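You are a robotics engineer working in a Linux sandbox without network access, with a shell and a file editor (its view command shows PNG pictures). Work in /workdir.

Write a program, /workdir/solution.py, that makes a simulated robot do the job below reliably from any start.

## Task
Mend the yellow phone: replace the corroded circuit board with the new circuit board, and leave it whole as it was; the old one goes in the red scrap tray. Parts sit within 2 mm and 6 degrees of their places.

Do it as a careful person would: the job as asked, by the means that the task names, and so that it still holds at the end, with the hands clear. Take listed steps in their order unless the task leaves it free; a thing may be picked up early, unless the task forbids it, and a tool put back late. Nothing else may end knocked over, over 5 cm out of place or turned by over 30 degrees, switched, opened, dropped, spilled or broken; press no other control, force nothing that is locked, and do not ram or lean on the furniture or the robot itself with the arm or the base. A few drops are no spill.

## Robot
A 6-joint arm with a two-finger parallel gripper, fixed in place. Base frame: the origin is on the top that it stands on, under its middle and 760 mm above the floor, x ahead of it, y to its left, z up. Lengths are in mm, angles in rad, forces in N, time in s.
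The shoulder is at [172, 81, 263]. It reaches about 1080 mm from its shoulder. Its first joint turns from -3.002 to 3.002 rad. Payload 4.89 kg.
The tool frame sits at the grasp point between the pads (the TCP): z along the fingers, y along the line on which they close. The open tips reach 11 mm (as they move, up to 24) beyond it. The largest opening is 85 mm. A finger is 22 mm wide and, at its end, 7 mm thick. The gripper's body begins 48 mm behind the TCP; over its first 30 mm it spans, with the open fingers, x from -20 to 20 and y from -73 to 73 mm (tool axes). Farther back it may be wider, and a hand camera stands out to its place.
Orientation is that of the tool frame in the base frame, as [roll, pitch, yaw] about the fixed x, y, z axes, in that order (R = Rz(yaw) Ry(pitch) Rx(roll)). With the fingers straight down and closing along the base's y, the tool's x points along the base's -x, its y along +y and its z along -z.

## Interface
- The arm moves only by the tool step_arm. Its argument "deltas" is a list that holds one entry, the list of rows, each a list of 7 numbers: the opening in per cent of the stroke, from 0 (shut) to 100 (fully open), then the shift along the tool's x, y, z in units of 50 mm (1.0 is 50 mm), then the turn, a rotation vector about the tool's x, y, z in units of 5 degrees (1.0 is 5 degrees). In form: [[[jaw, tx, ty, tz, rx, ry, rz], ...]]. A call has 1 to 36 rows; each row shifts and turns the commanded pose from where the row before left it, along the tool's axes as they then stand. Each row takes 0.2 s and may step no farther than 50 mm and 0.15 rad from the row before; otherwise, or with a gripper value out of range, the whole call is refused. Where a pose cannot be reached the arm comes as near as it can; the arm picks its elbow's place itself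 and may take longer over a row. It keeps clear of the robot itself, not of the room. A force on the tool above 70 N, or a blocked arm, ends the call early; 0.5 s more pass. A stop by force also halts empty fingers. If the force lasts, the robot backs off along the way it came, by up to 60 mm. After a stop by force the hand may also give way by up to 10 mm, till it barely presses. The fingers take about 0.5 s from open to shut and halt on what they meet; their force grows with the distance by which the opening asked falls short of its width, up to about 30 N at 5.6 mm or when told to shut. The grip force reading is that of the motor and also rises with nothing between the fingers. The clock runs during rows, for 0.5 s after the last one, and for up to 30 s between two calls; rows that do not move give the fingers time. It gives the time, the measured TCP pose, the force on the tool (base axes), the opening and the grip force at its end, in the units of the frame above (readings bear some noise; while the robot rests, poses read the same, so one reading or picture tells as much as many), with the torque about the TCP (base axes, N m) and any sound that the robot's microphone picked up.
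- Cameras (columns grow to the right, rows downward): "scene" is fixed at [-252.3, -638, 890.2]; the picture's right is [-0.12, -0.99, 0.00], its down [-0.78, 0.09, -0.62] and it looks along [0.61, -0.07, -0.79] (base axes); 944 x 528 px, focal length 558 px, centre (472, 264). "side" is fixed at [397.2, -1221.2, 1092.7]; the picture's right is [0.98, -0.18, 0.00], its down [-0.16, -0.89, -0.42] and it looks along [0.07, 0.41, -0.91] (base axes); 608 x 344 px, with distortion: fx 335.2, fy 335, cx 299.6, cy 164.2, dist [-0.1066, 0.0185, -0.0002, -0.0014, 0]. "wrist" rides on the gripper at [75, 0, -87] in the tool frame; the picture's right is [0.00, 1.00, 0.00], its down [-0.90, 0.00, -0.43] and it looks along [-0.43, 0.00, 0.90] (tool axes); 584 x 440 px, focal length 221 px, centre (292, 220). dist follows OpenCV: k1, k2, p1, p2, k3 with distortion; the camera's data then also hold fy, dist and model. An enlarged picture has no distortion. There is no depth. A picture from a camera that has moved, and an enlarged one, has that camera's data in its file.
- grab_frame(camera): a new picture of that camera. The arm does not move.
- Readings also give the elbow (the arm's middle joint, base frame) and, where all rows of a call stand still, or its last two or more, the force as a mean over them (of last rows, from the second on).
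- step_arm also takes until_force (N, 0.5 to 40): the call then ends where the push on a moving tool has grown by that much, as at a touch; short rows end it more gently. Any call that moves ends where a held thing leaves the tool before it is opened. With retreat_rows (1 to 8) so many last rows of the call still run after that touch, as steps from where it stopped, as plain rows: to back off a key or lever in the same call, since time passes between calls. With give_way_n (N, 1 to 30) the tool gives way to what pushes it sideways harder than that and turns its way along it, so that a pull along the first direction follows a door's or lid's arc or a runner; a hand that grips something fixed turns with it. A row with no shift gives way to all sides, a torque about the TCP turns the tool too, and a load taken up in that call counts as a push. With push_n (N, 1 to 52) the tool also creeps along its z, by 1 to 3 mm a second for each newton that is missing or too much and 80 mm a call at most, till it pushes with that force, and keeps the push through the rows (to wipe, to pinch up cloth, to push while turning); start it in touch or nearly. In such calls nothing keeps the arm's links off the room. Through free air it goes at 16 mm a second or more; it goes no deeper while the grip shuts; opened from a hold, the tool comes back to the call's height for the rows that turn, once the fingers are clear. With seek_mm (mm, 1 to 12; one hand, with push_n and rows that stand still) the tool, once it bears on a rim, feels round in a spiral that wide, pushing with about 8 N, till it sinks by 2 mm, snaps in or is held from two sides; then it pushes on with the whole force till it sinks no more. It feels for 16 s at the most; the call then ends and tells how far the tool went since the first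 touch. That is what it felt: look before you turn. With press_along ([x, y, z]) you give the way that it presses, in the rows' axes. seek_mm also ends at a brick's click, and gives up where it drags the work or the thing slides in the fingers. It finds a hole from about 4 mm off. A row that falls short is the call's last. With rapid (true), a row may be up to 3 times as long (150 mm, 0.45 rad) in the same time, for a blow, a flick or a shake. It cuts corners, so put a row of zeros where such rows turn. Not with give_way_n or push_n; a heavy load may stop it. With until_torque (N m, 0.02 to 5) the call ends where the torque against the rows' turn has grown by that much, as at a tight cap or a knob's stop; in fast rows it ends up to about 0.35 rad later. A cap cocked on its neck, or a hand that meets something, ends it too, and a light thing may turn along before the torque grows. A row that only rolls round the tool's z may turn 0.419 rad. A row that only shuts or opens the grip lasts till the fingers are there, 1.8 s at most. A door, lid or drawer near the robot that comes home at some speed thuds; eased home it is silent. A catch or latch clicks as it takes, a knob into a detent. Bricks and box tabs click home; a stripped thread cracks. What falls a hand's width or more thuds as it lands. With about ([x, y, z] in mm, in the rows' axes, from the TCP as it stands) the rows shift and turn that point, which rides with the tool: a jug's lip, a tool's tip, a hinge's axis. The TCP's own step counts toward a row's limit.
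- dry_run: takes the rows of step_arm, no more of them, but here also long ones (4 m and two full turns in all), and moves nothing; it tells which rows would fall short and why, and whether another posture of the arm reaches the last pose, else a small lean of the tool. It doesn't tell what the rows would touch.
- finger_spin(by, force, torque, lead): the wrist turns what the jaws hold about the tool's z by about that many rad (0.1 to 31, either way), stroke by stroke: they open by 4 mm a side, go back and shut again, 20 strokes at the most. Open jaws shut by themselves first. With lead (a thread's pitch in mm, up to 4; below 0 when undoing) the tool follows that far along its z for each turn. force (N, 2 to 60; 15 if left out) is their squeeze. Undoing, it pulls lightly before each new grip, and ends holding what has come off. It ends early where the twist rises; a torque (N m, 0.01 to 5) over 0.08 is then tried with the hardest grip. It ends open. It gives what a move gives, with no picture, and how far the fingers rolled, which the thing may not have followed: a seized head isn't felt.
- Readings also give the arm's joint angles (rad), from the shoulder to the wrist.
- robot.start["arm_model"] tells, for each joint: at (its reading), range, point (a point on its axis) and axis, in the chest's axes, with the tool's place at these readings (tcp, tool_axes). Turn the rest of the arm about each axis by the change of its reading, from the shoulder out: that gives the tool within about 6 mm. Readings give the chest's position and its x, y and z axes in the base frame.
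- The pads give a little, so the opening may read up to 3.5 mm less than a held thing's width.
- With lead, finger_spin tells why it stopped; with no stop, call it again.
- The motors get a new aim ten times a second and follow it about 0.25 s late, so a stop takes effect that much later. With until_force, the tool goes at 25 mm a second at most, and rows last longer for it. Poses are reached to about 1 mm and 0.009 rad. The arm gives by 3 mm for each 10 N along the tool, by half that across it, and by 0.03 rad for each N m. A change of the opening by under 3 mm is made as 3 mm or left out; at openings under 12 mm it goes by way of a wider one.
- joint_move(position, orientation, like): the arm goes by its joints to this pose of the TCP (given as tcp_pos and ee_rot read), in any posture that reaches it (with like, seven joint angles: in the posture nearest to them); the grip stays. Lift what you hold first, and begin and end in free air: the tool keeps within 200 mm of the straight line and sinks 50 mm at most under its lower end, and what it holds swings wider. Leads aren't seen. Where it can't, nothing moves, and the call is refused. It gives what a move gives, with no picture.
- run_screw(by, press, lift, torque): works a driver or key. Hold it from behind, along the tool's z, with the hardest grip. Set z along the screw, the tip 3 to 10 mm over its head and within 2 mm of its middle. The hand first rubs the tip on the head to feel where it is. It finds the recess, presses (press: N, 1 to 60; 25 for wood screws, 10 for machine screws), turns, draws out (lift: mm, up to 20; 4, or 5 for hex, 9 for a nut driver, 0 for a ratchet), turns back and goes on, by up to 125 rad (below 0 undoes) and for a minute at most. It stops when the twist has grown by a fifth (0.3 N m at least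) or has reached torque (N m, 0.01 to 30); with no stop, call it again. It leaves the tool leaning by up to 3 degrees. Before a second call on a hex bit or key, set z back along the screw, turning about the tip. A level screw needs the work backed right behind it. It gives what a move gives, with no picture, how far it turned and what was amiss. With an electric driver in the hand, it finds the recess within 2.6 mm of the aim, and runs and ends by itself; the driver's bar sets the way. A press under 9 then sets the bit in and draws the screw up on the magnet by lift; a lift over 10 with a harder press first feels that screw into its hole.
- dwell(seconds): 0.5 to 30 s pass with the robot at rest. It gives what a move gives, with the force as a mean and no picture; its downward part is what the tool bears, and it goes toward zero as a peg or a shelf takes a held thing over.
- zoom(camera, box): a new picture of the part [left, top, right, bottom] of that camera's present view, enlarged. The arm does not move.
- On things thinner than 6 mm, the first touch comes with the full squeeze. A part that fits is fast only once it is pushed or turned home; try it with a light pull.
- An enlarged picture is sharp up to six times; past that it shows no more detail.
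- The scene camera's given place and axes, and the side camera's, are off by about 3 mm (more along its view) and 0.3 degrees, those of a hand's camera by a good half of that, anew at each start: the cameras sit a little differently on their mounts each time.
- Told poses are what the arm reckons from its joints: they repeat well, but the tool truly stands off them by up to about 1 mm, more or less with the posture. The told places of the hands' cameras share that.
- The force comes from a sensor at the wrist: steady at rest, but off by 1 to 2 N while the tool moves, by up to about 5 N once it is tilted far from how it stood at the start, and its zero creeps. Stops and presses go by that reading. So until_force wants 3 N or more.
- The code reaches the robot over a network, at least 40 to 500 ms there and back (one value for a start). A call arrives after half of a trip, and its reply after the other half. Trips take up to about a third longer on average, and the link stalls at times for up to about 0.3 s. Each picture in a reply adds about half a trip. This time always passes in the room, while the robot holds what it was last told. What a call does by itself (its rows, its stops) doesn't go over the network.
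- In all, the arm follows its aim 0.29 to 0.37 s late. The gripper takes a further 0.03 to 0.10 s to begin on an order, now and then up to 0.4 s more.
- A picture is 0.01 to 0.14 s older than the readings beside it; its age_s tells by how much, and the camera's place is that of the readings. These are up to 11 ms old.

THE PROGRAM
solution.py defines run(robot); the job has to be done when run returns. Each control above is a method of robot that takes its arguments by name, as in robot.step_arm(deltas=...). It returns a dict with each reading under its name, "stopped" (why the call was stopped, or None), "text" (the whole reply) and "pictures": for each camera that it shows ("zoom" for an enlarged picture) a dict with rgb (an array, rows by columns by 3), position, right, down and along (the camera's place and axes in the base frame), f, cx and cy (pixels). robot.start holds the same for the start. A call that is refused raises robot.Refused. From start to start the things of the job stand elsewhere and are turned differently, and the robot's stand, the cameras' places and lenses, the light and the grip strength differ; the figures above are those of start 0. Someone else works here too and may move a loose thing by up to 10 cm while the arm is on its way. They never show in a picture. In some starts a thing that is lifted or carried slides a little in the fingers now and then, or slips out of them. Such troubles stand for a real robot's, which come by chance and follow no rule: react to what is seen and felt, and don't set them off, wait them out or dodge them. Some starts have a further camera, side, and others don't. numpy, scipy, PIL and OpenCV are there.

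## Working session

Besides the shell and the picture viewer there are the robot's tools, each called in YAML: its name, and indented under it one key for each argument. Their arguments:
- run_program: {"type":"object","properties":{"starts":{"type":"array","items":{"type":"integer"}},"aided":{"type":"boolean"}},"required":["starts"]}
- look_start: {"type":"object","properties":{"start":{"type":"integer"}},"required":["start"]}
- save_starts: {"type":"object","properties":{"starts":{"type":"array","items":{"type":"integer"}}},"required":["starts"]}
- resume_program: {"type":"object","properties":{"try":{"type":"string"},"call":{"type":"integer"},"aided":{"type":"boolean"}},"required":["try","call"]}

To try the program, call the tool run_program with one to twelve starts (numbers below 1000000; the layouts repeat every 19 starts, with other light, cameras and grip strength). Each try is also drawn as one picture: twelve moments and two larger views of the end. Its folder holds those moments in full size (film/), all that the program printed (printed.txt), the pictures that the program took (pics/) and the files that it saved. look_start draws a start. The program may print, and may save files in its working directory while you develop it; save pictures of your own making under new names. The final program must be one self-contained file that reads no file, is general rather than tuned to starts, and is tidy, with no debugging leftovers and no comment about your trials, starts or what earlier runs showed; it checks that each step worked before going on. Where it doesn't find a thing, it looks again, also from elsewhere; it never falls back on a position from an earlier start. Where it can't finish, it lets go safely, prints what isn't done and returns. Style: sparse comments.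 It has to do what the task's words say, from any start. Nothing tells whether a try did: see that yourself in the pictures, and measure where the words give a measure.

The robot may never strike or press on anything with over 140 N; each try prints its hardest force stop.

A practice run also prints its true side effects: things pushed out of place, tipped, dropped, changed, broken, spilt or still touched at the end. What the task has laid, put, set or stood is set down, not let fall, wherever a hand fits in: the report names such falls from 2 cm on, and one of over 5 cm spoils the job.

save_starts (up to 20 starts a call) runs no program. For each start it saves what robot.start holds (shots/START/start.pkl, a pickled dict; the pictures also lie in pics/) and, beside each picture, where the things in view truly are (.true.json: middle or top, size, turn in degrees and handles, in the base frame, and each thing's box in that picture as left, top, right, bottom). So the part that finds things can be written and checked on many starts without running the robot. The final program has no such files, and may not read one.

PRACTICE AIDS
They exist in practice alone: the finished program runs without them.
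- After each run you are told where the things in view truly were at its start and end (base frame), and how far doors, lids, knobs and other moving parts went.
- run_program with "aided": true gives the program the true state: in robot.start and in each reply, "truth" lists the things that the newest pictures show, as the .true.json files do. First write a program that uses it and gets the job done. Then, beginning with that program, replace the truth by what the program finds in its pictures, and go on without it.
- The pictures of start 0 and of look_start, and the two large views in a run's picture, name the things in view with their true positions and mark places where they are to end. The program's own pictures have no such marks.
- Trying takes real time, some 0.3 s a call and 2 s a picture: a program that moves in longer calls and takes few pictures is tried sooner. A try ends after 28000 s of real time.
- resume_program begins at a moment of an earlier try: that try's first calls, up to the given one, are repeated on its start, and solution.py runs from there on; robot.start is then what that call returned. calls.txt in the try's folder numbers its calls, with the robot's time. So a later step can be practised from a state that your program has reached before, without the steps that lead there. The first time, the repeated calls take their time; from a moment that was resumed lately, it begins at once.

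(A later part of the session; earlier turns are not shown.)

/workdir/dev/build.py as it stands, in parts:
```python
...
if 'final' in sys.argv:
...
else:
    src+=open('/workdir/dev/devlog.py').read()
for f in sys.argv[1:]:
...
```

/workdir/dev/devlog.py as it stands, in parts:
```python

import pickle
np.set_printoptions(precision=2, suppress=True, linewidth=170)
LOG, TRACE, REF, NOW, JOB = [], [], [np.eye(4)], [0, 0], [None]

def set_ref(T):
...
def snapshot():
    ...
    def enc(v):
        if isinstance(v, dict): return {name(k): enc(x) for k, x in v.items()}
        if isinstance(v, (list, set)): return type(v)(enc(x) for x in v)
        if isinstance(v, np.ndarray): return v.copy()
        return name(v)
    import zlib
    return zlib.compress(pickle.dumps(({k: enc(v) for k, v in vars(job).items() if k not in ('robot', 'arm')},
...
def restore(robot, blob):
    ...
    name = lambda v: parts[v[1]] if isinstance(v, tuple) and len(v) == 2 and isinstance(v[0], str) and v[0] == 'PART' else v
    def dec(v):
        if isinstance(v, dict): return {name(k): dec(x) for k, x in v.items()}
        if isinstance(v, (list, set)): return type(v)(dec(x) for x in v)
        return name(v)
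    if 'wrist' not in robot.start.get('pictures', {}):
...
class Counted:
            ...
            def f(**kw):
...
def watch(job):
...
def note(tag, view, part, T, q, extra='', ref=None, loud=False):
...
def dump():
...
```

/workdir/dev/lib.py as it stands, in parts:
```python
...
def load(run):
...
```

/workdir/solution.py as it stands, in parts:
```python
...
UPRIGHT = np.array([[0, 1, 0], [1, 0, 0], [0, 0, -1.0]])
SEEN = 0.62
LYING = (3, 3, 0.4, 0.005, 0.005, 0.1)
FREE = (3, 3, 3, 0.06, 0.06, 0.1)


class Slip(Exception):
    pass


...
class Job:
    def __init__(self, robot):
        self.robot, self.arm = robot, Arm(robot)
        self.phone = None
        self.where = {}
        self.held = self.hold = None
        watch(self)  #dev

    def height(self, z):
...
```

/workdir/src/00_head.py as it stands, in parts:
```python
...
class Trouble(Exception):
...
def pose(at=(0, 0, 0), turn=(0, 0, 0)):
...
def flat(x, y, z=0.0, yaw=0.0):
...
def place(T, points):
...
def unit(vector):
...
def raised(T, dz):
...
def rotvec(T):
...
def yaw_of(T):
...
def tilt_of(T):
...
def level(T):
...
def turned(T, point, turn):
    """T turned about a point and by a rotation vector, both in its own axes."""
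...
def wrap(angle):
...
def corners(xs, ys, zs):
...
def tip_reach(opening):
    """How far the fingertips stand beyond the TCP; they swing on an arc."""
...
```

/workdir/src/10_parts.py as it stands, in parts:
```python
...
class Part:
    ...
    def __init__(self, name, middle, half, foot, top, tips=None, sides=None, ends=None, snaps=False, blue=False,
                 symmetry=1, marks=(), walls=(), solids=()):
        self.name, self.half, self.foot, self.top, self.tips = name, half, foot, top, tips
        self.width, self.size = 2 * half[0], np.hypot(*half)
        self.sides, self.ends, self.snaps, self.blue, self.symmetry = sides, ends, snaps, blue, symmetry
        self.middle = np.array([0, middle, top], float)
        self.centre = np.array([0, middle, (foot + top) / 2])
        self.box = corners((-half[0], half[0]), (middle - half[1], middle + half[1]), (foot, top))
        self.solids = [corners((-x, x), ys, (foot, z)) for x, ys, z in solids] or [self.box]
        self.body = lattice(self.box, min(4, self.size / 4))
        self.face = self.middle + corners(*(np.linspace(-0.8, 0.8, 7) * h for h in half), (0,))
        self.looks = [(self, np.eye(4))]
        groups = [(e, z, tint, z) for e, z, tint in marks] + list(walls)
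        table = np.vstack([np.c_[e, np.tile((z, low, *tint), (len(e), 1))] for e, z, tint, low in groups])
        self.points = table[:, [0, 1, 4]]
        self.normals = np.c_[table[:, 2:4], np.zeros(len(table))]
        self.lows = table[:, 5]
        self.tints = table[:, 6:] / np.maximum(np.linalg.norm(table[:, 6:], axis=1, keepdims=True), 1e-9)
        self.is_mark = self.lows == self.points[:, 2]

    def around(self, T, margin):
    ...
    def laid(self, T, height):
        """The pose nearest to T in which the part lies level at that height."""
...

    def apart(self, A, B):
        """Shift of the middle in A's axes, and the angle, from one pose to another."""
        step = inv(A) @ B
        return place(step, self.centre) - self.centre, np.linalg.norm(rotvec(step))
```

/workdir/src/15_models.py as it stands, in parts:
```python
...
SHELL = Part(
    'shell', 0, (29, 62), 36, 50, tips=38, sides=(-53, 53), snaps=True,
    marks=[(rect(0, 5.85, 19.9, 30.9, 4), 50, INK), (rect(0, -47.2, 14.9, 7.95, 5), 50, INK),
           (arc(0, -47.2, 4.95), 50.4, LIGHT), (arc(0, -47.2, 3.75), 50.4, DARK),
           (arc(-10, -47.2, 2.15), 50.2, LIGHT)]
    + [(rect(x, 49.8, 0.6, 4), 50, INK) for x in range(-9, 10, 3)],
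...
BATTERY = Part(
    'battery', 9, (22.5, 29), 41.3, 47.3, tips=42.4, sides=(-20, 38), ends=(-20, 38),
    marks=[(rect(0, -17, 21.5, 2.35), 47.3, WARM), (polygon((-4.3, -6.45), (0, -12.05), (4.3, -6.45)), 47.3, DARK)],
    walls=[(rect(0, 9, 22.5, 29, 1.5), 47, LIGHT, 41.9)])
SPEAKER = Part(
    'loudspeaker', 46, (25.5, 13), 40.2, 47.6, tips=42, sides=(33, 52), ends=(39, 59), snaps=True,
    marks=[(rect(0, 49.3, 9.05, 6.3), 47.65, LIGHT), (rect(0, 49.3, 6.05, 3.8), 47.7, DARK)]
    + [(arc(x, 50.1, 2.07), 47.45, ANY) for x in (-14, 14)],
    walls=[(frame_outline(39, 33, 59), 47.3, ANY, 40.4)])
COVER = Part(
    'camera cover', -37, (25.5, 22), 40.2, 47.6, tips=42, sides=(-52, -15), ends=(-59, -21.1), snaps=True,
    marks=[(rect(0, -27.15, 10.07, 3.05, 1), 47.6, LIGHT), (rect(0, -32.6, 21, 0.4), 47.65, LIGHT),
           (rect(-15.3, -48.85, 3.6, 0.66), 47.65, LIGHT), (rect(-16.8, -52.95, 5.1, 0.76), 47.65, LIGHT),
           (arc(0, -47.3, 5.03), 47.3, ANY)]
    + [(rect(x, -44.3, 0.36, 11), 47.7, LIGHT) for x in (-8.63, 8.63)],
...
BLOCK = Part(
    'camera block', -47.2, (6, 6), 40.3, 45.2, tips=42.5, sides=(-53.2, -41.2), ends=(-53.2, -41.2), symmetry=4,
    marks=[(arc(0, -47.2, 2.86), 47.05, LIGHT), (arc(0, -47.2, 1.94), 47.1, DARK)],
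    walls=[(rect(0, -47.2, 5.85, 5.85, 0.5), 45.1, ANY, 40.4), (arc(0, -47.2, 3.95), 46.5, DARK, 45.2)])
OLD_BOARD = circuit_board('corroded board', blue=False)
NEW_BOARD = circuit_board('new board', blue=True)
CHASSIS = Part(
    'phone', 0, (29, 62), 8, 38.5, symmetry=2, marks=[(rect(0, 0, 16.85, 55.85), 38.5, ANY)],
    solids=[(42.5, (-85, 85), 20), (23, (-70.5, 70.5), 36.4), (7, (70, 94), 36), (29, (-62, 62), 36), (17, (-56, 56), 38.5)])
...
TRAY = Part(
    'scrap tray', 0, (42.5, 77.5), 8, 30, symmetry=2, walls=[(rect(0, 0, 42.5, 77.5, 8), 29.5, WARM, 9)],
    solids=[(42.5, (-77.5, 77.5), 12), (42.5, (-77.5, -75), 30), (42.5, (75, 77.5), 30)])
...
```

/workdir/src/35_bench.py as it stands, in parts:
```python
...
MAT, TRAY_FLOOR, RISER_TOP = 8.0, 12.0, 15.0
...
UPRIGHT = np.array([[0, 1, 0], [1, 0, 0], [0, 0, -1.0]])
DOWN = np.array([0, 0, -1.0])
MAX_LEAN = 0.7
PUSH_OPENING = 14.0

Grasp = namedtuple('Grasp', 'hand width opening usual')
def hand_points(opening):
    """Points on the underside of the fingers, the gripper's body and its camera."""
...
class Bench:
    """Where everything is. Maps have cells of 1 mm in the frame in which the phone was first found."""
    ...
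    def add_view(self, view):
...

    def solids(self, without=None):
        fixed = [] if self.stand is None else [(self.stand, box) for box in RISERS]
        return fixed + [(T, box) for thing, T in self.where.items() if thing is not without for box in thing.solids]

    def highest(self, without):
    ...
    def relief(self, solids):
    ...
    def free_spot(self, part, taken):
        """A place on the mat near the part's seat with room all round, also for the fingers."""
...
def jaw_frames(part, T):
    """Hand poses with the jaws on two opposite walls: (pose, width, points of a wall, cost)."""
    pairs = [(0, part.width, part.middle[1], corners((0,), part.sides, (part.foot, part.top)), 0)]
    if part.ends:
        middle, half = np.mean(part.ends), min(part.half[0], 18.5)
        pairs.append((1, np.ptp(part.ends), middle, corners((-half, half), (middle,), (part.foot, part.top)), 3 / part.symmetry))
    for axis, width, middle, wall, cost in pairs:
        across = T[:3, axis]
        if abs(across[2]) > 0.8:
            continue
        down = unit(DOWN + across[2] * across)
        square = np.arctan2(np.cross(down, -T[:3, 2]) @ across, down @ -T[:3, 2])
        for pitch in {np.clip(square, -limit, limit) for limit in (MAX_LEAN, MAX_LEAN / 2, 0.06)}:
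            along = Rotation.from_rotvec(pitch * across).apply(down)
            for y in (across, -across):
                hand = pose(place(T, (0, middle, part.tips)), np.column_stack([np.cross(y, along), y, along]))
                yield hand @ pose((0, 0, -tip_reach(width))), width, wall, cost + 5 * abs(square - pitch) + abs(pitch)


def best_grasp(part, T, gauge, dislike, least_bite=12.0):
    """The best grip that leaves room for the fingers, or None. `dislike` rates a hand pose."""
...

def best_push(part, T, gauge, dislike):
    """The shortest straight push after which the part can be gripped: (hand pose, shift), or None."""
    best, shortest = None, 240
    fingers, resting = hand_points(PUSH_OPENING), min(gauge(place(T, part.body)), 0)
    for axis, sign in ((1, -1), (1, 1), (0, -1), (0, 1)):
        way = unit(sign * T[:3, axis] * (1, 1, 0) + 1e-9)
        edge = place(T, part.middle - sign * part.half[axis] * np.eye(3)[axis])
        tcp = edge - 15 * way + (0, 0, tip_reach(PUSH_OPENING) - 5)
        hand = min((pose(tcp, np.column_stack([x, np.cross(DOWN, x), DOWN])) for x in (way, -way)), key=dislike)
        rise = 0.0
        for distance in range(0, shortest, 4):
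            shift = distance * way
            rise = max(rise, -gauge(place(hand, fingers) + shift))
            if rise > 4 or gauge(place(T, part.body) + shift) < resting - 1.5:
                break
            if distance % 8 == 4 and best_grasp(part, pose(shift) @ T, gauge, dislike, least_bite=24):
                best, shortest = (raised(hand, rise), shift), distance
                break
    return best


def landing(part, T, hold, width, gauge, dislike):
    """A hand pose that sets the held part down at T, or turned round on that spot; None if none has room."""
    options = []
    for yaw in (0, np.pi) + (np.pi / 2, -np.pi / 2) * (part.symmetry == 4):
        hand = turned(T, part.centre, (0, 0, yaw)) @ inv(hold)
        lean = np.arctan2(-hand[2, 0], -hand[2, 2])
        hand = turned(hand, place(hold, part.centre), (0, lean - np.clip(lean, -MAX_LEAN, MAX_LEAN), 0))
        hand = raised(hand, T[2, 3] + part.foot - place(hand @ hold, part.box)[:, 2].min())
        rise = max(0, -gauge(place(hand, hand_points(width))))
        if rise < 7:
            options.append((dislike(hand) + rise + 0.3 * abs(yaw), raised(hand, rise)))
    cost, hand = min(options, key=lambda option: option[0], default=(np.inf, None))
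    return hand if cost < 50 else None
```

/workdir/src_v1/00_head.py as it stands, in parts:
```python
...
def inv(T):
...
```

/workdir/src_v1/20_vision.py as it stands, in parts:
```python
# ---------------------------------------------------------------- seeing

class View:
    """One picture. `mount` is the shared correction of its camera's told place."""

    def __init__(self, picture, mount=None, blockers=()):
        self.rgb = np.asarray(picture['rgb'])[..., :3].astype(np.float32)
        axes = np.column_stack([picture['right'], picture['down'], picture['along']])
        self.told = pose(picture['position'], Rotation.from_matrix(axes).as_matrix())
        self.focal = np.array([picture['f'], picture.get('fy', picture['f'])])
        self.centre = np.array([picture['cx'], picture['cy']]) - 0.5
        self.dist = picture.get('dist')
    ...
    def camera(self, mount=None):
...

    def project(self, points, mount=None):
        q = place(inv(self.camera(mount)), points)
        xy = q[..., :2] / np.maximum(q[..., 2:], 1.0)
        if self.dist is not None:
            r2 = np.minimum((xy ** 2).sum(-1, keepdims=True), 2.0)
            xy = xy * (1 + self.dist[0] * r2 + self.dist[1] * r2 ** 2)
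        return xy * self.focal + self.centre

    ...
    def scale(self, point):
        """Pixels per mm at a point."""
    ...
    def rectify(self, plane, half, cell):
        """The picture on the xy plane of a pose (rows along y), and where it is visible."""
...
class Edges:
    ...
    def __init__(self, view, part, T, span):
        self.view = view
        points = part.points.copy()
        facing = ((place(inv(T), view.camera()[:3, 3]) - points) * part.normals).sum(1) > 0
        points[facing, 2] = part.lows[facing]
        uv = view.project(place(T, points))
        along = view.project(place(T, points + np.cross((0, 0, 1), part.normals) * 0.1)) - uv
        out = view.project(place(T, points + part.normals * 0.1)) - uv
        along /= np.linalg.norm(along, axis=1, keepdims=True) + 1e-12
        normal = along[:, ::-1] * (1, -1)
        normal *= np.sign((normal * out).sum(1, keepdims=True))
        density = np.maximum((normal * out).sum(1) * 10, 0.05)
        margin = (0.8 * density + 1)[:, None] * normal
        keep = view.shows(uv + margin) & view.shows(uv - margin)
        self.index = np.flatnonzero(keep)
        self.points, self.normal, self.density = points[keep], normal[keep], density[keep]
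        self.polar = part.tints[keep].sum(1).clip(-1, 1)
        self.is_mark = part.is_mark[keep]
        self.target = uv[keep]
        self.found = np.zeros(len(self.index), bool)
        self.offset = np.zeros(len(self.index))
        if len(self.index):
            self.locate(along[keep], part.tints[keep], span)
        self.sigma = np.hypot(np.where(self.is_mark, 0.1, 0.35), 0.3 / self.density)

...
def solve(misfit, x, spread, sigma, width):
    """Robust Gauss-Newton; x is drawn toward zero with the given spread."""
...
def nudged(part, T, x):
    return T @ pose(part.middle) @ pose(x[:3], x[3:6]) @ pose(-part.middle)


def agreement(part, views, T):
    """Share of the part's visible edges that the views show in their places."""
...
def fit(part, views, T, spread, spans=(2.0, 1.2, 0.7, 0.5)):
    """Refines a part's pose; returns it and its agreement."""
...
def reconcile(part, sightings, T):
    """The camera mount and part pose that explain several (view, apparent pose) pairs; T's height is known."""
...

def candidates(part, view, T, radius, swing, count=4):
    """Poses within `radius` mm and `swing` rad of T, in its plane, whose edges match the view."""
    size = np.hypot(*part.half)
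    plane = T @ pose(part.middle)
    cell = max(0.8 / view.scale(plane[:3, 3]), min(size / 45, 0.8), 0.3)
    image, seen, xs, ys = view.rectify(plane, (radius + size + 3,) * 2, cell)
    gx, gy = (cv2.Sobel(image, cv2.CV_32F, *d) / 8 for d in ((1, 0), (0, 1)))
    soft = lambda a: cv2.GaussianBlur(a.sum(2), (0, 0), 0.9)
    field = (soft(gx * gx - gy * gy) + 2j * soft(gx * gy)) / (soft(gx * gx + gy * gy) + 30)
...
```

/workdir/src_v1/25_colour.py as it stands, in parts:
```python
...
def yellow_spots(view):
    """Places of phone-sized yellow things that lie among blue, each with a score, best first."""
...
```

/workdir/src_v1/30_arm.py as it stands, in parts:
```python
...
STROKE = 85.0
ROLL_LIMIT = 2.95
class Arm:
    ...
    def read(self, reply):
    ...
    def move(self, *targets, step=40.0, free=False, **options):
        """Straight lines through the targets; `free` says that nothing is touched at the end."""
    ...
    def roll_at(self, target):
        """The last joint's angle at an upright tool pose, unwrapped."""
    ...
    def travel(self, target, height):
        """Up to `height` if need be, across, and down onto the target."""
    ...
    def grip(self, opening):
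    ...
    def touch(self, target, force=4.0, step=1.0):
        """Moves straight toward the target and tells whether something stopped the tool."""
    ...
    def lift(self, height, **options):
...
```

```bash
cd /workdir; sed -i 's|3 / part.symmetry))|2))|' src/35_bench.py; python - <<'EOF'
p='src/20_vision.py'; s=open(p).read()
s=s[:s.index('def candidates(')]+'''def candidates(part, view, T, radius, swing, tip=(0, 0, 0), count=4):
    """(score, pose) of edge matches within `radius` mm and `swing` rad of T, in its plane or tipped out of it."""
    plane = T @ pose(part.middle)
    cell = max(0.8 / view.scale(plane[:3, 3]), min(part.size / 45, 0.8), 0.3)
    image, seen, xs, ys = view.rectify(plane, (radius + part.size + 3,) * 2, cell)
    gx, gy = (cv2.Sobel(image, cv2.CV_32F, *d) / 8 for d in ((1, 0), (0, 1)))
    soft = lambda a: cv2.GaussianBlur(a.sum(2), (0, 0), 0.9)
    field = (soft(gx * gx - gy * gy) + 2j * soft(gx * gy)) / (soft(gx * gx + gy * gy) + 30)
    field = field * cv2.erode(seen.astype(np.uint8), np.ones((5, 5), np.uint8))
    shape = [fft.next_fast_len(n) for n in field.shape]
    spectrum = fft.fft2(field.astype(np.complex64), shape)
    eye = place(inv(plane), view.camera()[:3, 3])
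    cast = lambda points: (eye + (points - eye) * eye[2] / (eye[2] - points[:, 2:])) @ (1, 1j, 0) / cell
    stance = lambda yaw: pose(turn=tip) @ flat(0, 0, 0, yaw) @ pose(-part.middle)
    ahead = part.points + 0.1 * np.cross((0, 0, 1), part.normals)
    weight = np.where(part.is_mark, 1.0, 0.6)
    step = min(2 * cell / part.size, 0.12)
    swing = min(swing, np.pi / part.symmetry)
    best, best_yaw = np.full(field.shape, -np.inf), np.zeros(field.shape)
    for yaw in np.linspace(-swing, swing, 2 * int(np.ceil(swing / step)) + 1):
        at = cast(place(stance(yaw), part.points))
        along = np.angle(cast(place(stance(yaw), ahead)) - at)
        stamp = np.zeros(shape, np.complex64)
        np.add.at(stamp, (np.round(at.imag).astype(int) % shape[0], np.round(at.real).astype(int) % shape[1]),
                  -weight * np.exp(2j * along) / weight.sum())
        score = fft.ifft2(spectrum * fft.fft2(stamp).conj()).real[:len(ys), :len(xs)]
        best_yaw[score > best] = yaw
        best = np.maximum(best, score)
    best[(np.abs(ys)[:, None] > radius) | (np.abs(xs) > radius)] = -np.inf
    matches = []
    while len(matches) < count and best.max() > 0.12:
        row, col = np.unravel_index(best.argmax(), best.shape)
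        matches.append((best[row, col], plane @ flat(xs[col], ys[row]) @ stance(best_yaw[row, col])))
        best[np.hypot(ys[:, None] - ys[row], xs - xs[col]) < 3] = -np.inf
    return matches


def search(part, view, guesses, radius, swing, spread):
    """The best pose of a part near any of the guesses, and its agreement."""
    results = [(None, 0.0)]
    for guess in guesses:
        for _, T in candidates(part, view, guess, radius, swing):
            results.append(fit(part, [view], T, spread))
            if results[-1][1] > 0.85:
                return results[-1]
    return max(results, key=lambda result: result[1])


def scan(part, view, centre, radius, swing, stances):
    """(agreement, pose) of the likeliest matches over several (height of the top, tip) stances."""
    matches = [match for z, tip in stances
               for match in candidates(part, view, centre @ flat(0, 0, z) @ pose(-part.middle), radius, swing, tip)]
    matches.sort(key=lambda match: -match[0])
    spans = np.clip(part.size / 10, 1.2, 3.5), 2.0 if part.size > 15 else 1.0, 1.2, 0.7, 0.5
    return [fit(part, [view], T, LOOSE, spans)[::-1] for _, T in matches[:6]]


def crossing(rays):
    """The point nearest to some (eye, point) rays."""
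    across = [np.eye(3) - np.outer(*[unit(point - eye)] * 2) for eye, point in rays]
    return np.linalg.solve(sum(across), sum(A @ eye for A, (eye, _) in zip(across, rays)))


'''
s=s.replace('''class View:
''','''SEEN = 0.62
LYING = (3, 3, 0.4, 0.005, 0.005, 0.1)
FREE = (3, 3, 3, 0.06, 0.06, 0.1)
LOOSE = (3, 3, 6, 0.2, 0.2, 0.1)


class View:
''',1)
s=s.replace("# ---------------------------------------------------------------- seeing\n\nSEEN","# ---------------------------------------------------------------- seeing\n\nSEEN")
s=s.replace('''    return T @ pose(part.middle) @ pose(x[:3], x[3:6]) @ pose(-part.middle)''','''    return turned(T @ pose(x[:3]), part.middle, x[3:6])''')
s=s.replace('''    def project(self, points, mount=None):''','''    def eye(self):
        return self.camera()[:3, 3]

    def project(self, points, mount=None):''')
s=s.replace("view.camera()[:3, 3]","view.eye()")
open(p,'w').write(s)
EOF
cat > src/40_job.py <<'EOF'
# ---------------------------------------------------------------- the job

class Slip(Exception):
    pass


class Job:
    def __init__(self, robot):
        self.robot, self.arm = robot, Arm(robot)
        self.bench = None
        self.inside = [OLD_BOARD, BLOCK, COVER, SPEAKER, BATTERY, SHELL]
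        self.held = self.hold = None
        watch(self)  #dev

    @property
    def phone(self):
        return self.bench.where[CHASSIS]

    def dislike(self, hand, T=None):
        """Rates a hand pose by the wrist's range, also for where it would put the part at T into the phone."""
        barred = lambda hand: abs(wrap(self.arm.roll_at(hand))) > ROLL_LIMIT
        at_seat = hand if T is None else self.phone @ inv(T) @ hand
        return 100 * barred(hand) + 2 * barred(at_seat) + 0.2 * (1 - at_seat[:3, 0] @ self.phone[:3, 1])

    def upright(self, T, at):
        """An upright hand in the level frame of T, turned round if the wrist needs that."""
        hands = [level(T) @ flat(0, at[1], 0, yaw) @ pose((at[0], 0, at[2]), UPRIGHT) for yaw in (0, np.pi)]
        return min(hands, key=lambda hand: self.dislike(hand, level(T)))

    def overhead(self, T, back, height):
        """An upright hand whose camera looks at the origin of T from `back` mm before the TCP."""
        return self.upright(T, (0, 0, height)) @ pose((-back, 0, 0))

    def go(self, target, opening=None):
        """Travels to above the target, with the hand and what it holds higher than all on the mat."""
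        arm = self.arm
        opening = arm.opening if opening is None else opening
        points = hand_points(min(arm.width, opening))
        if self.held:
            points = np.vstack([hand_points(arm.width), place(self.hold, self.held.box)])
        safe = self.bench.highest(self.held) + max((points @ -T[2, :3]).max() for T in (arm.aim, target))
        for margin in (4, 6, 40):
            if arm.aim[2, 3] < safe + margin - 1:
                arm.lift(safe + margin - arm.aim[2, 3])
                self.check_grip()
            arm.opening = opening
            stopped = arm.travel(raised(target, max(0, safe + margin - target[2, 3])), safe + margin)
            self.check_grip()
            if not stopped:
                return
        raise Trouble('the arm met something on its way')

    def check_grip(self):
        if self.held and (self.arm.lost or self.arm.width < self.span - 3.5):
            raise Slip

    # finding things

    def find_phone(self):
        arm, pictures, home = self.arm, self.robot.start['pictures'], self.arm.aim.copy()
        for swing in (0, 0.3, -0.3, 0.7, -0.7):
            if swing:
                arm.travel(flat(0, 0, 0, swing) @ home, home[2, 3])
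                pictures = {name: self.robot.grab_frame(camera=name)['pictures'][name] for name in pictures}
            spots = sorted((spot for picture in pictures.values() for spot in yellow_spots(View(picture))), key=lambda s: -s[0])
            for _, spot in spots[:4]:
                arm.travel(pose(spot + (0, 0, 130) - 45 * arm.aim[:3, 0], arm.aim[:3, :3]), home[2, 3])
                view = arm.look(spot + corners((-110, 110), (-110, 110), (50,)))
                T, quality = search(SHELL, view, [flat(*spot)], 50, np.pi, (3, 3, 3, 0.003, 0.003, 0.1))
                note('phone', view, SHELL, T, quality)  #dev
                if quality > SEEN and self.calibrate(level(T)):
                    return
        raise Trouble('the yellow phone was not found')

    def calibrate(self, phone):
        """Fixes the hand camera's mount and the phone's pose from three sides and a touch."""
        arm, sightings = self.arm, []
        self.bench = Bench(phone, self.inside)
        way = np.sign(wrap(arm.roll_at(phone @ pose(turn=UPRIGHT))))
        for yaw, back in ((way * np.pi, 48), (way * np.pi / 2, 62), (0, 48)):
            self.go(phone @ flat(0, 0, 0, yaw) @ pose((0, -back, 82), UPRIGHT))
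            view = arm.look(SHELL.around(phone, 14))
            T, quality = search(SHELL, view, [phone], 15, 0.05, (3, 3, 3, 0.006, 0.006, 0.1))
            note('view', view, SHELL, T, quality)  #dev
            if quality > SEEN:
                sightings.append((view, T))
        if len(sightings) < 2 or quality < SEEN:
            return False
        self.go(self.upright(phone, (0, 5, 58 + tip_reach(30))), opening=30)
        if not arm.touch(raised(arm.aim, -18), step=1.5):
            return False
        arm.lift(-1.3)
        phone = raised(phone, arm.tool[2, 3] - tip_reach(arm.width) - SHELL.top - phone[2, 3])
        arm.lift(8)
        arm.mount[:], phone = reconcile(SHELL, sightings, phone)
        say('calib', phone[:3, 3], np.degrees(rotvec(phone)), arm.mount * (1, 1, 1, 1e3, 1e3, 1e3), [round(agreement(SHELL, [v], phone), 2) for v, _ in sightings])  #dev
        self.bench = Bench(level(phone), self.inside)
        set_ref(self.phone)  #dev
        return True

    def survey(self):
        """Finds the new board, the tray and the free parts of the mat from above."""
        bench = self.bench
        best = {NEW_BOARD: (None, 0), TRAY: (None, 0)}
        for across in (0, -150, 150):
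            self.go(self.overhead(self.phone @ flat(across, 0), 65, 250), opening=STROKE)
            for side in (-1, 1):
                middle = self.phone @ flat(side * 160 + across / 2, 0)
                view = self.arm.look(place(middle, corners((-170, 170), (-140, 140), (MAT,))))
                bench.add_view(view)
                for thing, foot in ((NEW_BOARD, RISER_TOP), (TRAY, MAT)):
                    found = search(thing, view, [raised(middle, foot - thing.foot)], 130, np.pi, LYING)
                    note('survey', view, thing, *found)  #dev
                    best[thing] = max(best[thing], found, key=lambda result: result[1])
            if best[NEW_BOARD][1] > SEEN and best[TRAY][1] > 0.35:
                bench.stand = bench.where[NEW_BOARD] = NEW_BOARD.laid(best[NEW_BOARD][0], self.phone[2, 3] + RISER_TOP)
                bench.where[TRAY] = TRAY.laid(best[TRAY][0], self.phone[2, 3] + MAT)
                return
        raise Trouble('the new board and the scrap tray were not both found')

    def see(self, part, spread):
        """Looks for a part close to where it is believed to be."""
        T = self.bench.where[part]
        look, side = max(part.looks, key=lambda pair: (T @ inv(pair[1]))[2, 2])
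        view = self.arm.look(part.around(T, 12))
        T, quality = search(look, view, [T @ inv(side)], 10, 0.3, spread)
        note('see', view, look, T, quality)  #dev
        if quality > SEEN:
            self.bench.record(part, T @ side)
        return quality > SEEN

    def find(self, part):
        T = self.bench.where[part]
        self.go(self.overhead(level(T) @ flat(0, part.middle[1]), 40 * (part is CHASSIS), 0), opening=part.width + 9)
        if not self.see(part, LYING if part in (BLOCK, CHASSIS) else FREE):
            self.hunt(part)

    def hunt(self, part):
        """Looks for a part that has fallen or been moved, ever more widely and from several sides."""
        bench, last = self.bench, self.bench.where[part]
        centre = flat(*place(last, part.centre)[:2], self.phone[2, 3], yaw_of(self.phone))
        heading = wrap(yaw_of(last) - yaw_of(centre))
        for turn, reach, swing, leaning in ((0, 45, 0.8, True), (0, 120, np.pi, False),
                                            (np.pi / 2, 70, np.pi, True), (np.pi, 190, np.pi, False)):
            self.go(self.overhead(centre @ flat(0, 0, 0, turn), 70, 150), opening=STROKE)
            radius = min(reach, 5 * part.size)
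            steps = np.linspace(radius - reach, reach - radius, int(np.ceil(reach / radius - 0.1)))
            finds = []
            for x, y, _ in corners(steps, steps, (0,)):
                window, half = centre @ flat(x, y), radius + part.size
                view = self.arm.look(place(window, corners((-half, half), (-half, half), (25,))))
                for look, side in part.looks:
                    stances = look.stances(heading, leaning)
                    found = scan(look, view, window @ flat(0, 0, 0, heading), radius, swing if look is part else np.pi, stances)
                    finds += [(quality, view, look, side, T) for quality, T in found]
                note('scan', view, *max(((look, T, quality) for quality, v, look, _, T in finds if v is view), key=lambda f: f[2], default=(None, None, 0)))  #dev
            tried = []
            for quality, view, look, side, T in sorted(finds, key=lambda find: -find[0]):
                if quality < 0.4 or len(tried) == 3:
                    break
                if all(other is not look or np.linalg.norm(look.apart(T, U)[0]) > 4 for other, U in tried):
                    tried.append((look, T))
                    if self.confirm(part, view, look, side, T, last):
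                        return
        raise Trouble(f'the {part.name} was not found')

    def confirm(self, part, view, look, side, T, last):
        """Checks a sighting from nearer by and from the side, and that the part rests on something there."""
        bench, gauge = self.bench, self.bench.gauge(part)
        twin = {OLD_BOARD: NEW_BOARD, NEW_BOARD: OLD_BOARD}.get(part)
        if twin and np.linalg.norm(part.apart(T, bench.where[twin])[0]) < 5:
            return False
        point = place(T, look.middle)
        ray = (point - view.eye()) / (view.eye() - point)[2]
        resting = T
        for _ in range(3):
            resting = pose(gauge(place(resting @ side, part.body)) * ray) @ resting
        self.go(self.overhead(flat(*point[:2], 0, yaw_of(self.phone)), 10, max(85, point[2] + 50)), opening=STROKE)
        second = self.arm.look(np.vstack([look.around(T, 12), look.around(resting, 12)]))
        near, quality = search(look, second, [resting, T, pose(6 * ray) @ T, pose(-6 * ray) @ T], 12, 0.15, LOOSE)
        if near is None:
            return False
        seen = place(near, look.middle)
        T, _ = fit(look, [view, second], pose(crossing([(view.eye(), point), (second.eye(), seen)]) - seen) @ near, LOOSE)
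        quality = [agreement(look, [v], T) for v in (view, second)]
        gap = gauge(place(T @ side, part.body))
        note('hunt', second, look, T, quality[1], (round(quality[0], 2), round(gap, 1)))  #dev
        if np.mean(quality) < look.certain or min(quality) < look.certain - 0.12 or not (-4 < gap < 5 or part is CHASSIS):
            return False
        twins = [turned(T @ side, part.centre, (0, 0, 2 * np.pi * k / part.symmetry)) for k in range(part.symmetry)]
        bench.record(part, min(twins, key=lambda T: part.apart(last, T)[1]))
        if part in self.inside and np.abs((place(bench.where[part], part.box) - place(self.phone, part.box))[:, 2]).max() > 2:
            self.inside.remove(part)
        return True

    def anchor(self):
        """Measures the phone's place anew by the topmost thing that is fixed in it."""
        where = self.bench.where
        for mark in (SHELL, COVER, OLD_BOARD, NEW_BOARD, CHASSIS):
            if mark in self.inside + [CHASSIS]:
                before = where[mark]
                self.find(mark)
                if mark in self.inside + [CHASSIS]:
                    shift = mark.laid(where[mark], 0) @ inv(mark.laid(before, 0))
                    say('anchor', mark.name, (inv(self.phone) @ shift @ self.phone)[:3, 3], np.degrees(yaw_of(shift)))  #dev
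                    where[mark] = before
                    where.update({thing: shift @ where[thing] for thing in self.inside + [CHASSIS]})
                    return

    # handling things

    def plan(self, part):
        T = self.bench.where[part]
        if part in self.inside:
            hand = self.upright(T, (0, part.middle[1], part.tips + tip_reach(part.width)))
            return Grasp(hand, part.width, part.width + 9, True)
        return best_grasp(part, T, self.bench.gauge(part), lambda hand: self.dislike(hand, T))

    def push(self, part):
        """Slides a part that the fingers cannot get round to where they can."""
        arm, T = self.arm, self.bench.where[part]
        push = best_push(part, T, self.bench.gauge(part), self.dislike)
        if push is None:
            raise Trouble(f'the {part.name} lies where it cannot be gripped')
        hand, shift = push
        say('push', part.name, place(inv(self.phone), hand[:3, 3]), self.phone[:3, :3].T @ shift, loud=True)  #dev
        self.go(hand, opening=PUSH_OPENING)
        if not arm.touch(raised(hand, 3), force=5, step=5):
            if arm.touch(raised(hand, -1.5)):
                arm.lift(-0.6)
            start = arm.tool[:3, 3]
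            arm.touch(pose(shift + 3.5 * unit(shift)) @ arm.aim, force=12, step=4)
            self.bench.where[part] = pose(np.linalg.norm(arm.tool[:3, 3] - start) * unit(shift)) @ T
            arm.move(pose(-2 * unit(shift)) @ raised(arm.aim, 2))
        self.hunt(part)

    def work_loose(self):
        """Pulls lightly and twists a little, so that a clipped part comes off and the holder stays put."""
        arm = self.arm
        start, pulled = arm.tool[2, 3], raised(arm.aim, 3.2)
        for twist in (0, 0.018, -0.018, 0.03, -0.03):
            arm.move(pulled @ flat(0, 0, 0, twist))
            say('pull', twist, arm.tool[2, 3] - start, arm.force[2], arm.heard)  #dev
            if 'pop' in arm.heard or arm.tool[2, 3] > start + 2:
                if twist:
                    arm.move(pulled)
                return True
        arm.move(raised(pulled, -3.2))
        return False

    def pick(self, part):
        arm, where = self.arm, self.bench.where
        for attempt in range(9):
            T, grasp = where[part], self.plan(part)
            if grasp is None:
                self.push(part)
                continue
            say('grasp', part.name, place(inv(T), grasp.hand[:3, 3]) - (0, part.middle[1], 0), np.degrees(rotvec(inv(pose(turn=UPRIGHT)) @ inv(T) @ grasp.hand)), grasp.opening, loud=not grasp.usual)  #dev
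            self.go(grasp.hand @ pose((0, 0, -25)), opening=grasp.opening)
            if not self.see(part, LYING):
                if part in self.inside:
                    self.anchor()
                self.find(part)
                continue
            shift, turn = part.apart(T, where[part])
            if np.linalg.norm(shift) > 3 or turn > 0.08:
                continue
            T, hand = where[part], pose(place(where[part], part.centre) - place(T, part.centre)) @ grasp.hand
            grasp = self.plan(part)
            if grasp is None or np.linalg.norm(rotvec(inv(hand) @ grasp.hand)) > 0.1 or abs(grasp.opening - arm.opening) > 0.1:
                continue
            hand = grasp.hand
            if tilt_of(hand @ pose(turn=UPRIGHT)) > 0.1 and arm.touch(hand @ pose((0, 0, -25)), force=6, step=5):
                continue
            if arm.touch(hand, force=6, step=4) and np.linalg.norm(arm.tool[:3, 3] - hand[:3, 3]) > 1.5:
                say('blocked', part.name, (inv(hand) @ arm.tool)[:3, 3], loud=True)  #dev
                self.hunt(part)
                continue
            arm.lost, arm.heard = False, ''
            arm.grip(grasp.width - 8)
            if abs(arm.width - grasp.width) < 3:
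                hold = pose((inv(arm.tool) @ hand)[:3, 3] * (1, 0, 1)) @ inv(hand) @ T
                if not (part.snaps and part in self.inside) or self.work_loose():
                    self.held, self.hold, self.span = part, hold, grasp.width
                    if self.lift_off(part):
                        return
                    continue
            say('missed', part.name, arm.width, loud=True)  #dev
            arm.grip(grasp.opening)
            self.find(part)
        raise Trouble(f'the {part.name} could not be gripped')

    def lift_off(self, part):
        if part in self.inside:
            self.inside.remove(part)
        self.arm.lift(8, step=1.5)
        self.check_grip()
        return True

    def in_hand(self):
        """Measures how the held part sits between the fingers."""
        part = self.held
        self.check_grip()
        view = self.arm.look(part.around(self.arm.tool @ self.hold, 8))
        T = view.tool @ self.hold
        spread = (0.15, 3, 0.3 if part is BLOCK else 1.0, 0.01 if part is BLOCK else 0.05, 0.004, 0.01)
        found, quality = search(part, view, [T], 8, 0.0, spread)
        if quality < 0.8:
            slid = [nudged(part, T, (0, 0, z, pitch, 0, 0)) for z in (0, -3) for pitch in (0, -0.15, 0.15, -0.35, 0.35)]
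            found, quality = max((found, quality), search(part, view, slid, 10, 0.0, spread), key=lambda result: result[1])
        note('in hand', view, part, found, quality, ref=T)  #dev
        if quality > 0.5:
            self.hold = inv(view.tool) @ found
        return quality > 0.5

    def holds_well(self):
        """Whether the fingers are where the part's seat has room for them."""
        part, hand = self.held, inv(self.hold)
        tips = place(hand, corners((-11, 11), (0,), (tip_reach(part.width),)))
        return (abs(hand[0, 1]) > 0.99 and hand[2, 2] < -0.99 and tips[:, 2].min() > part.tips - 1.2
                and abs(tips[:, 1].mean() - part.middle[1]) < 8 and self.dislike(self.phone @ hand) < 50)

    def release(self, extra):
        self.bench.where[self.held] = self.arm.tool @ self.hold
        self.held = None
        self.arm.grip(self.span + extra)

    def set_down(self, T):
        """Lowers the held part onto a flat surface; it is let go only if it lands at T's height."""
        arm, part = self.arm, self.held
        for attempt in range(2):
            hand = landing(part, T, self.hold, self.span, self.bench.gauge(part), self.dislike)
            if hand is None:
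                return False
            self.go(hand)
            if not arm.touch(raised(hand, 3), force=5, step=5):
                arm.touch(raised(hand, -12))
            self.check_grip()
            say('set down', part.name, arm.tool[2, 3] - hand[2, 3], np.degrees(tilt_of(hand @ self.hold)), np.degrees(tilt_of(hand @ pose(turn=UPRIGHT))))  #dev
            if arm.tool[2, 3] < hand[2, 3] + 2.5:
                self.release(4)
                self.bench.where[part] = part.laid(self.bench.where[part], T[2, 3] + part.foot)
                return True
            self.go(hand)
            self.in_hand()
        return False

    def park(self, part):
        taken = []
        for attempt in range(4):
            T = self.bench.stand if part is NEW_BOARD and not taken else self.bench.free_spot(part, taken)
            if self.set_down(T):
                return
            taken.append(T)
        raise Trouble(f'there is no room for the {part.name}')

    def lay_in_tray(self, part):
        where = self.bench.where
        for attempt in range(6):
            tray = where[TRAY]
            self.go(raised(level(tray) @ flat(0, 25 * (attempt % 3 - 1) * (attempt > 1)), 70 - part.foot) @ inv(self.hold))
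            view = self.arm.look(TRAY.around(tray, 100), [part.around(self.arm.tool @ self.hold, 2)])
            found, quality = search(TRAY, view, [tray], 110, 0.8, LYING)
            note('tray', view, TRAY, found, quality)  #dev
            if quality > 0.45:
                where[TRAY] = TRAY.laid(found, self.phone[2, 3] + MAT)
                if np.linalg.norm(found[:2, 3] - tray[:2, 3]) < 15 and self.set_down(raised(where[TRAY], TRAY_FLOOR - part.foot)):
                    return
        raise Trouble('the corroded board could not be laid in the tray')

    def seat(self, part):
        if part is BLOCK:
            return NEW_BOARD.laid(self.bench.where[NEW_BOARD], self.phone[2, 3] + NEW_BOARD.foot)
        return self.phone

    def insert(self, part):
        """Lowers the held part into its seat, or parks it if it will not go in as it is held."""
        arm, seat = self.arm, self.seat(part)
        if self.holds_well():
            self.go(seat @ inv(self.hold))
            arm.heard = ''
            for dx, dy in ((0, 0), (0, 0), (0, 0.7), (0, -0.7), (0.7, 0), (-0.7, 0)):
                if not (self.in_hand() and self.holds_well()):
                    break
                target = seat @ flat(dx, dy) @ inv(self.hold)
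                above = raised(target, 12 if part is SHELL else 7.5)
                arm.move(above, free=True)
                self.check_grip()
                touched = arm.touch(raised(target, -4))
                self.check_grip()
                arm.lift(-1.3)
                say('bear', part.name, (inv(seat) @ arm.tool @ self.hold)[:3, 3], arm.force, arm.heard)  #dev
                if not touched:
                    break
                if arm.tool[2, 3] - target[2, 3] < (2.5 if part.snaps else 1.0):
                    arm.move(arm.tool)
                    return self.release(7)
                arm.move(above)
        say('not inserted', part.name, loud=True)  #dev
        self.park(part)

    def press(self, part, along):
        """Presses a clipped part home with the shut fingertips."""
        arm = self.arm
        top = self.upright(self.bench.where[part], (0, part.middle[1] + along, part.top + tip_reach(0)))
        self.go(top, opening=0)
        arm.touch(raised(top, -4), step=1.5)
        start, bearing = arm.aim.copy(), arm.force[2]
        for depth in (3, 6, 8, 10, 12, 14, 16):
            arm.move(raised(start, -depth))
            say('press', depth, arm.tool[2, 3] - top[2, 3], arm.force[2] - bearing, arm.width, arm.heard)  #dev
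            if 'snap' in arm.heard or arm.force[2] - bearing > 36:
                break
        arm.move(raised(start, 6))

    # the steps

    def transfer(self, part, put):
        """Picks a part up, hands it to `put` and finds out where it has ended."""
        try:
            self.pick(part)
            put(part)
        except Slip:
            say('SLIP', part.name, loud=True)  #dev
            self.bench.where[part], self.held = self.arm.tool @ self.hold, None
            self.hunt(part)
        else:
            self.find(part)

    def repeat(self, part, put, done):
        for attempt in range(8):
            if done(part):
                return
            self.transfer(part, put)
        if not done(part):
            raise Trouble(f'the {part.name} did not stay where it was put')

    def lies_free(self, part):
        heights = place(self.bench.where[part], part.box)[::2, 2] - self.phone[2, 3]
        if np.abs(heights - (RISER_TOP if part is NEW_BOARD else MAT)).max() > 2:
            return False
        grasp = self.plan(part)
        return grasp is not None and grasp.usual

    def lies_in_tray(self, part):
        points = place(inv(self.bench.where[TRAY]) @ self.bench.where[part], part.box)
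        return (np.abs(points) < (*TRAY.half, TRAY.top)).all()

    def sits(self, part, height):
        """Whether the part is over its seat and at most that far above it."""
        seat, T = self.seat(part), self.bench.where[part]
        shift, turn = part.apart(seat, T)
        say('sits', part.name, shift, np.degrees(turn))  #dev
        return np.linalg.norm(shift[:2]) < 1.7 and -1.5 < shift[2] < height and turn < min(0.08, 1.6 / part.size)

    def is_home(self, part):
        """Checks that a part is in its place, and presses it home if it clips."""
        if not part.snaps:
            return self.sits(part, 1.1)
        for along in (0, -0.4, 0.4):
            if not self.sits(part, 2.6):
                return False
            self.press(part, along * part.half[1])
            self.find(part)
            if self.sits(part, 1.1 if 'snap' in self.arm.heard else 0.5):
                return True
        return False

    def put_aside(self, part):
        self.repeat(part, self.park, self.lies_free)

    def scrap(self, part):
        if part not in self.inside:
            self.find(part)
        self.repeat(part, self.lay_in_tray, self.lies_in_tray)

    def install(self, part):
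        if not self.inside:
            self.anchor()
        for attempt in range(7):
            self.transfer(part, self.insert)
            if self.is_home(part):
                self.inside.append(part)
                return
            if self.sits(part, 2.6):
                self.inside.append(part)
            self.put_aside(part)
            self.anchor()
            if self.inside and not self.inside[-1].snaps:
                below = self.inside[-1]
                self.find(below)
                if not self.is_home(below):
                    self.inside = [other for other in self.inside if other is not below]
                    self.install(below)
        raise Trouble(f'the {part.name} would not go in')

    def leave(self):
        """Sets down what is still held and lifts the hand clear."""
        if self.held:
            try:
                self.park(self.held)
            except (Trouble, Slip):
                self.arm.touch(raised(self.arm.aim, -90), step=3)
                self.release(4)
        self.arm.lift(80)


def run(robot):
    job = Job(robot)
    steps = [('find the phone', job.find_phone, ()), ('find the new board and the tray', job.survey, ())]
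    steps += [(f'take out the {part.name}', job.put_aside, (part,)) for part in (SHELL, BATTERY, SPEAKER, COVER, BLOCK)]
    steps += [('put the corroded board in the tray', job.scrap, (OLD_BOARD,))]
    steps += [(f'fit the {part.name}', job.install, (part,)) for part in (NEW_BOARD, BLOCK, COVER, SPEAKER, BATTERY, SHELL)]
    steps += [('check the tray', job.scrap, (OLD_BOARD,))]
    steps = steps[SKIP:]  #dev
    try:
        while steps:
            steps[0][1](*steps[0][2])
            steps.pop(0)
        print('The phone is mended.')
    except (Trouble, robot.Refused) as trouble:
        print(f'Stopped: {trouble}. Not done:', '; '.join(name for name, _, _ in steps))
        note('end', job.arm.look(), None, None, 0)  #dev
    finally:  #dev
        dump()  #dev
    job.leave()
EOF
python - <<'EOF'
p='/workdir/src/35_bench.py'; s=open(p).read()
s=s.replace('''    def solids(self, without=None):''','''    def record(self, part, T):
        """Notes a part's pose; one that seems to lie on the mat does so exactly."""
        on_mat = part.laid(T, self.frame[2, 3] + MAT)
        self.where[part] = on_mat if np.abs(place(T, part.box) - place(on_mat, part.box)).max() < 1.4 else T

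    def solids(self, without=None):''')
open(p,'w').write(s)
p='/workdir/src/10_parts.py'; s=open(p).read()
s=s.replace("symmetry=1, marks","symmetry=1, certain=0.62, marks")
s=s.replace("        self.looks = [(self, np.eye(4))]\n","        self.looks, self.certain = [(self, np.eye(4))], certain\n")
s=s.replace('''    def apart(self''','''    def stances(self, heading, leaning):
        """(height of the top, tip) of ways to lie; things lean on edges that run along the phone or across it."""
        if self.size < 15:
            return [(22, (0, 0, 0))]
        tips = [(0, a, 0) for a in (0.35, 0.6, 0.85)] + [(0.35, 0, 0)]
        tips = [place(flat(0, 0, 0, -heading), tip) * s for tip in tips for s in (-1, 1)]
        return [(z + self.top - self.foot, (0, 0, 0)) for z in (8, 19, 31, 43)] + [(30, tip) for tip in tips] * leaning

    def apart(self''')
open(p,'w').write(s)
p='/workdir/dev/devlog.py'; s=open(p).read()
s=s.replace("import pickle\nnp.set","import pickle\nSKIP = 0\nnp.set")
s=s.replace('''        if isinstance(v, np.ndarray): return v.copy()
''','''        if isinstance(v, np.ndarray): return v.copy()
        if isinstance(v, Bench): return {'BENCH': enc({k: x for k, x in vars(v).items() if k not in 'xy'})}
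''')
s=s.replace('''    def dec(v):
''','''    def dec(v):
        if isinstance(v, dict) and 'BENCH' in v:
            bench = Bench(np.eye(4), []); vars(bench).update(dec(v['BENCH'])); return bench
''')
open(p,'w').write(s)
EOF
sed -i 's/self.held = self.hold = None$/self.held = self.hold = self.span = None/' src/40_job.py
python dev/build.py; cat > /tmp/t1.py <<'EOF'
exec(open('/workdir/dev/lib.py').read())
say=lambda *a,**k: print(*a)
L=load('022_start12')
b=Bench(L[6]['phone'],[OLD_BOARD,BLOCK,COVER,SPEAKER,BATTERY,SHELL])
t=time.time()
for i in (4,6): b.add_view(L[i]['view'])
print(time.time()-t, b.x[b.mat].min(), b.x[b.mat].max(), b.y[b.mat].min(), b.y[b.mat].max())
P=b.frame
b.stand=b.where[NEW_BOARD]=NEW_BOARD.laid(L[4]['T'],P[2,3]+15); b.where[TRAY]=TRAY.laid(L[7]['T'],P[2,3]+8)
dis=lambda h:0.2*(1-h[:3,0]@P[:3,1])
def show(part,T):
    t=time.time(); g=best_grasp(part,T,b.gauge(part),dis)
    if g: print(part.name,place(inv(T),g.hand[:3,3])-(0,part.middle[1],tip_reach(g.width)), np.degrees(rotvec(inv(pose(turn=UPRIGHT)) @ inv(T) @ g.hand)), g[1:], round(time.time()-t,2))
    else:
        p=best_push(part,T,b.gauge(part),dis); print(part.name,'push',p and (place(inv(P),p[0][:3,3]),P[:3,:3].T@p[1]),round(time.time()-t,2))
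for part in (SHELL,BATTERY,SPEAKER,COVER,BLOCK):
    b.where[part]=b.free_spot(part,[]); show(part,b.where[part])
show(NEW_BOARD,b.stand); show(OLD_BOARD,P)
show(SHELL,P@flat(-78,47,8-36)); show(SHELL,P@flat(-78,0,8-36)); show(BATTERY,P@flat(66,0,8-41.3))
show(NEW_BOARD,P@flat(-160,0,8-38.6))
show(NEW_BOARD,P@pose((-145,0,16.5),(0,-0.28,0))@pose(-NEW_BOARD.centre))
show(BLOCK,P@pose((-70,-84,14),(0,np.pi/2,0))@pose(-BLOCK.centre))
show(BLOCK,P@pose((-50,-47,14),(0,np.pi/2,0))@pose(-BLOCK.centre))
show(BLOCK,P@pose((-70,-84,12.4),(0,np.pi,0))@pose(-BLOCK.centre))
show(BATTERY,P@pose((58,9,18),(0,0.33,0))@pose(-BATTERY.centre))
H=b.relief(b.solids()); im=np.dstack([H*5,H*5,H*5]).astype(np.uint8); im[b.blue,0]=160
cv2.imwrite('/tmp/m.png',im[::-1])
EOF
python /tmp/t1.py
```

```text
1399 lines
0.09847760200500488 -259.0 241.0 -105.0 125.0
spot shell -105.0 0.0 26.0
shell [ 0.  0. 38.] [0. 0. 0.] (58, 67, np.True_) 0.04
spot battery 98.0 9.0 26.0
battery [-0.   0.  42.4] [0. 0. 0.] (45.0, 54.0, np.True_) 0.06
spot loudspeaker 99.0 74.0 24.0
loudspeaker [ 0.  0. 42.] [0. 0. 0.] (51.0, 60.0, np.True_) 0.07
spot camera cover 95.0 -62.0 20.0
camera cover [ 0.  0. 42.] [0. 0. 0.] (51.0, 60.0, np.True_) 0.07
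spot camera block -72.0 -84.0 16.0
camera block [ 0.   0.  42.5] [0. 0. 0.] (12, 21, np.True_) 0.05
new board [ 0.   0.  36.9] [0. 0. 0.] (51.0, 60.0, np.True_) 0.03
corroded board [ 0.   0.  36.9] [0. 0. 0.] (51.0, 60.0, np.True_) 0.03
shell push (array([-78.  , -30.  ,  41.03]), array([ 0., 12.,  0.])) 0.46
shell push (array([-78.  , -77.  ,  41.03]), array([ 0., 52.,  0.])) 0.43
battery [ 0.   0.  42.4] [ -0.  -0. -90.] (np.int64(58), np.int64(67), np.False_) 0.06
new board push (array([-160.  ,   74.  ,   32.03]), array([  0., -76.,   0.])) 0.6
new board push None 0.13
camera block [-20.54  -0.    31.39] [-38.96 -38.96 -83.75] (np.float64(12.0), np.float64(21.0), np.False_) 0.08
camera block [-23.26   0.    15.68] [-66.74 -66.74 -70.87] (np.float64(12.0), np.float64(21.0), np.False_) 0.08
camera block [ 0.   11.67 -3.16] [   0.   -139.89   -0.  ] (12, 21, np.False_) 0.12
battery [ 0.   0.  42.4] [ -0.   0. -90.] (np.int64(58), np.int64(67), np.False_) 0.09
```

```bash
cd /workdir; python - <<'EOF'
p='/workdir/src/35_bench.py'; s=open(p).read()
old=s[s.index('def best_push('):s.index('def landing(')]
new='''def best_push(part, T, gauge, dislike):
    """The shortest straight push after which the part can be gripped: (hand pose, opening, shift), or None."""
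    best, shortest = None, 240
    resting = min(gauge(place(T, part.body)), 0)
    for opening, aside in ((14, 0), (0, 0), (0, 5), (0, -5), (0, 10), (0, -10)):
        fingers = hand_points(opening)
        for axis, sign in ((1, -1), (1, 1), (0, -1), (0, 1)):
            way = unit(sign * T[:3, axis] * (1, 1, 0) + 1e-9)
            edge = place(T, part.middle - sign * part.half[axis] * np.eye(3)[axis] + aside * np.eye(3)[1 - axis])
            tcp = edge - 15 * way + (0, 0, tip_reach(opening) - 7)
            hand = min((pose(tcp, np.column_stack([x, np.cross(DOWN, x), DOWN])) for x in (way, -way)), key=dislike)
            rise = 0.0
            for distance in range(0, shortest, 4):
                shift = distance * way
                rise = max(rise, -gauge(place(hand, fingers) + shift))
                if rise > 6 or gauge(place(T, part.body) + shift) < resting - 1.5:
                    break
                if distance % 8 == 4 and best_grasp(part, pose(shift) @ T, gauge, dislike, least_bite=24):
                    best, shortest = (raised(hand, rise), opening, shift), distance
                    break
        if best:
            return best


'''
s=s.replace(old,new).replace("PUSH_OPENING = 14.0\n","")
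open(p,'w').write(s)
p='/workdir/src/40_job.py'; s=open(p).read()
s=s.replace("hand, shift = push","hand, opening, shift = push").replace("opening=PUSH_OPENING","opening=opening")
open(p,'w').write(s)
EOF
sed -i 's/P\[:3,:3\].T@p\[1\])/p[1],P[:3,:3].T@p[2])/' /tmp/t1.py; python /tmp/t1.py | grep push; python dev/build.py
```

```text
shell push (array([-78.  , -30.  ,  39.03]), 14, array([ 0., 12.,  0.])) 0.53
shell push (array([-78.  , -77.  ,  39.03]), 14, array([ 0., 52.,  0.])) 0.5
new board push (array([-160.  ,   74.  ,   32.03]), 14, array([  0., -76.,   0.])) 0.68
new board push (array([-145.22,   74.  ,   37.79]), 0, array([  0., -76.,   0.])) 0.68
1401 lines
```

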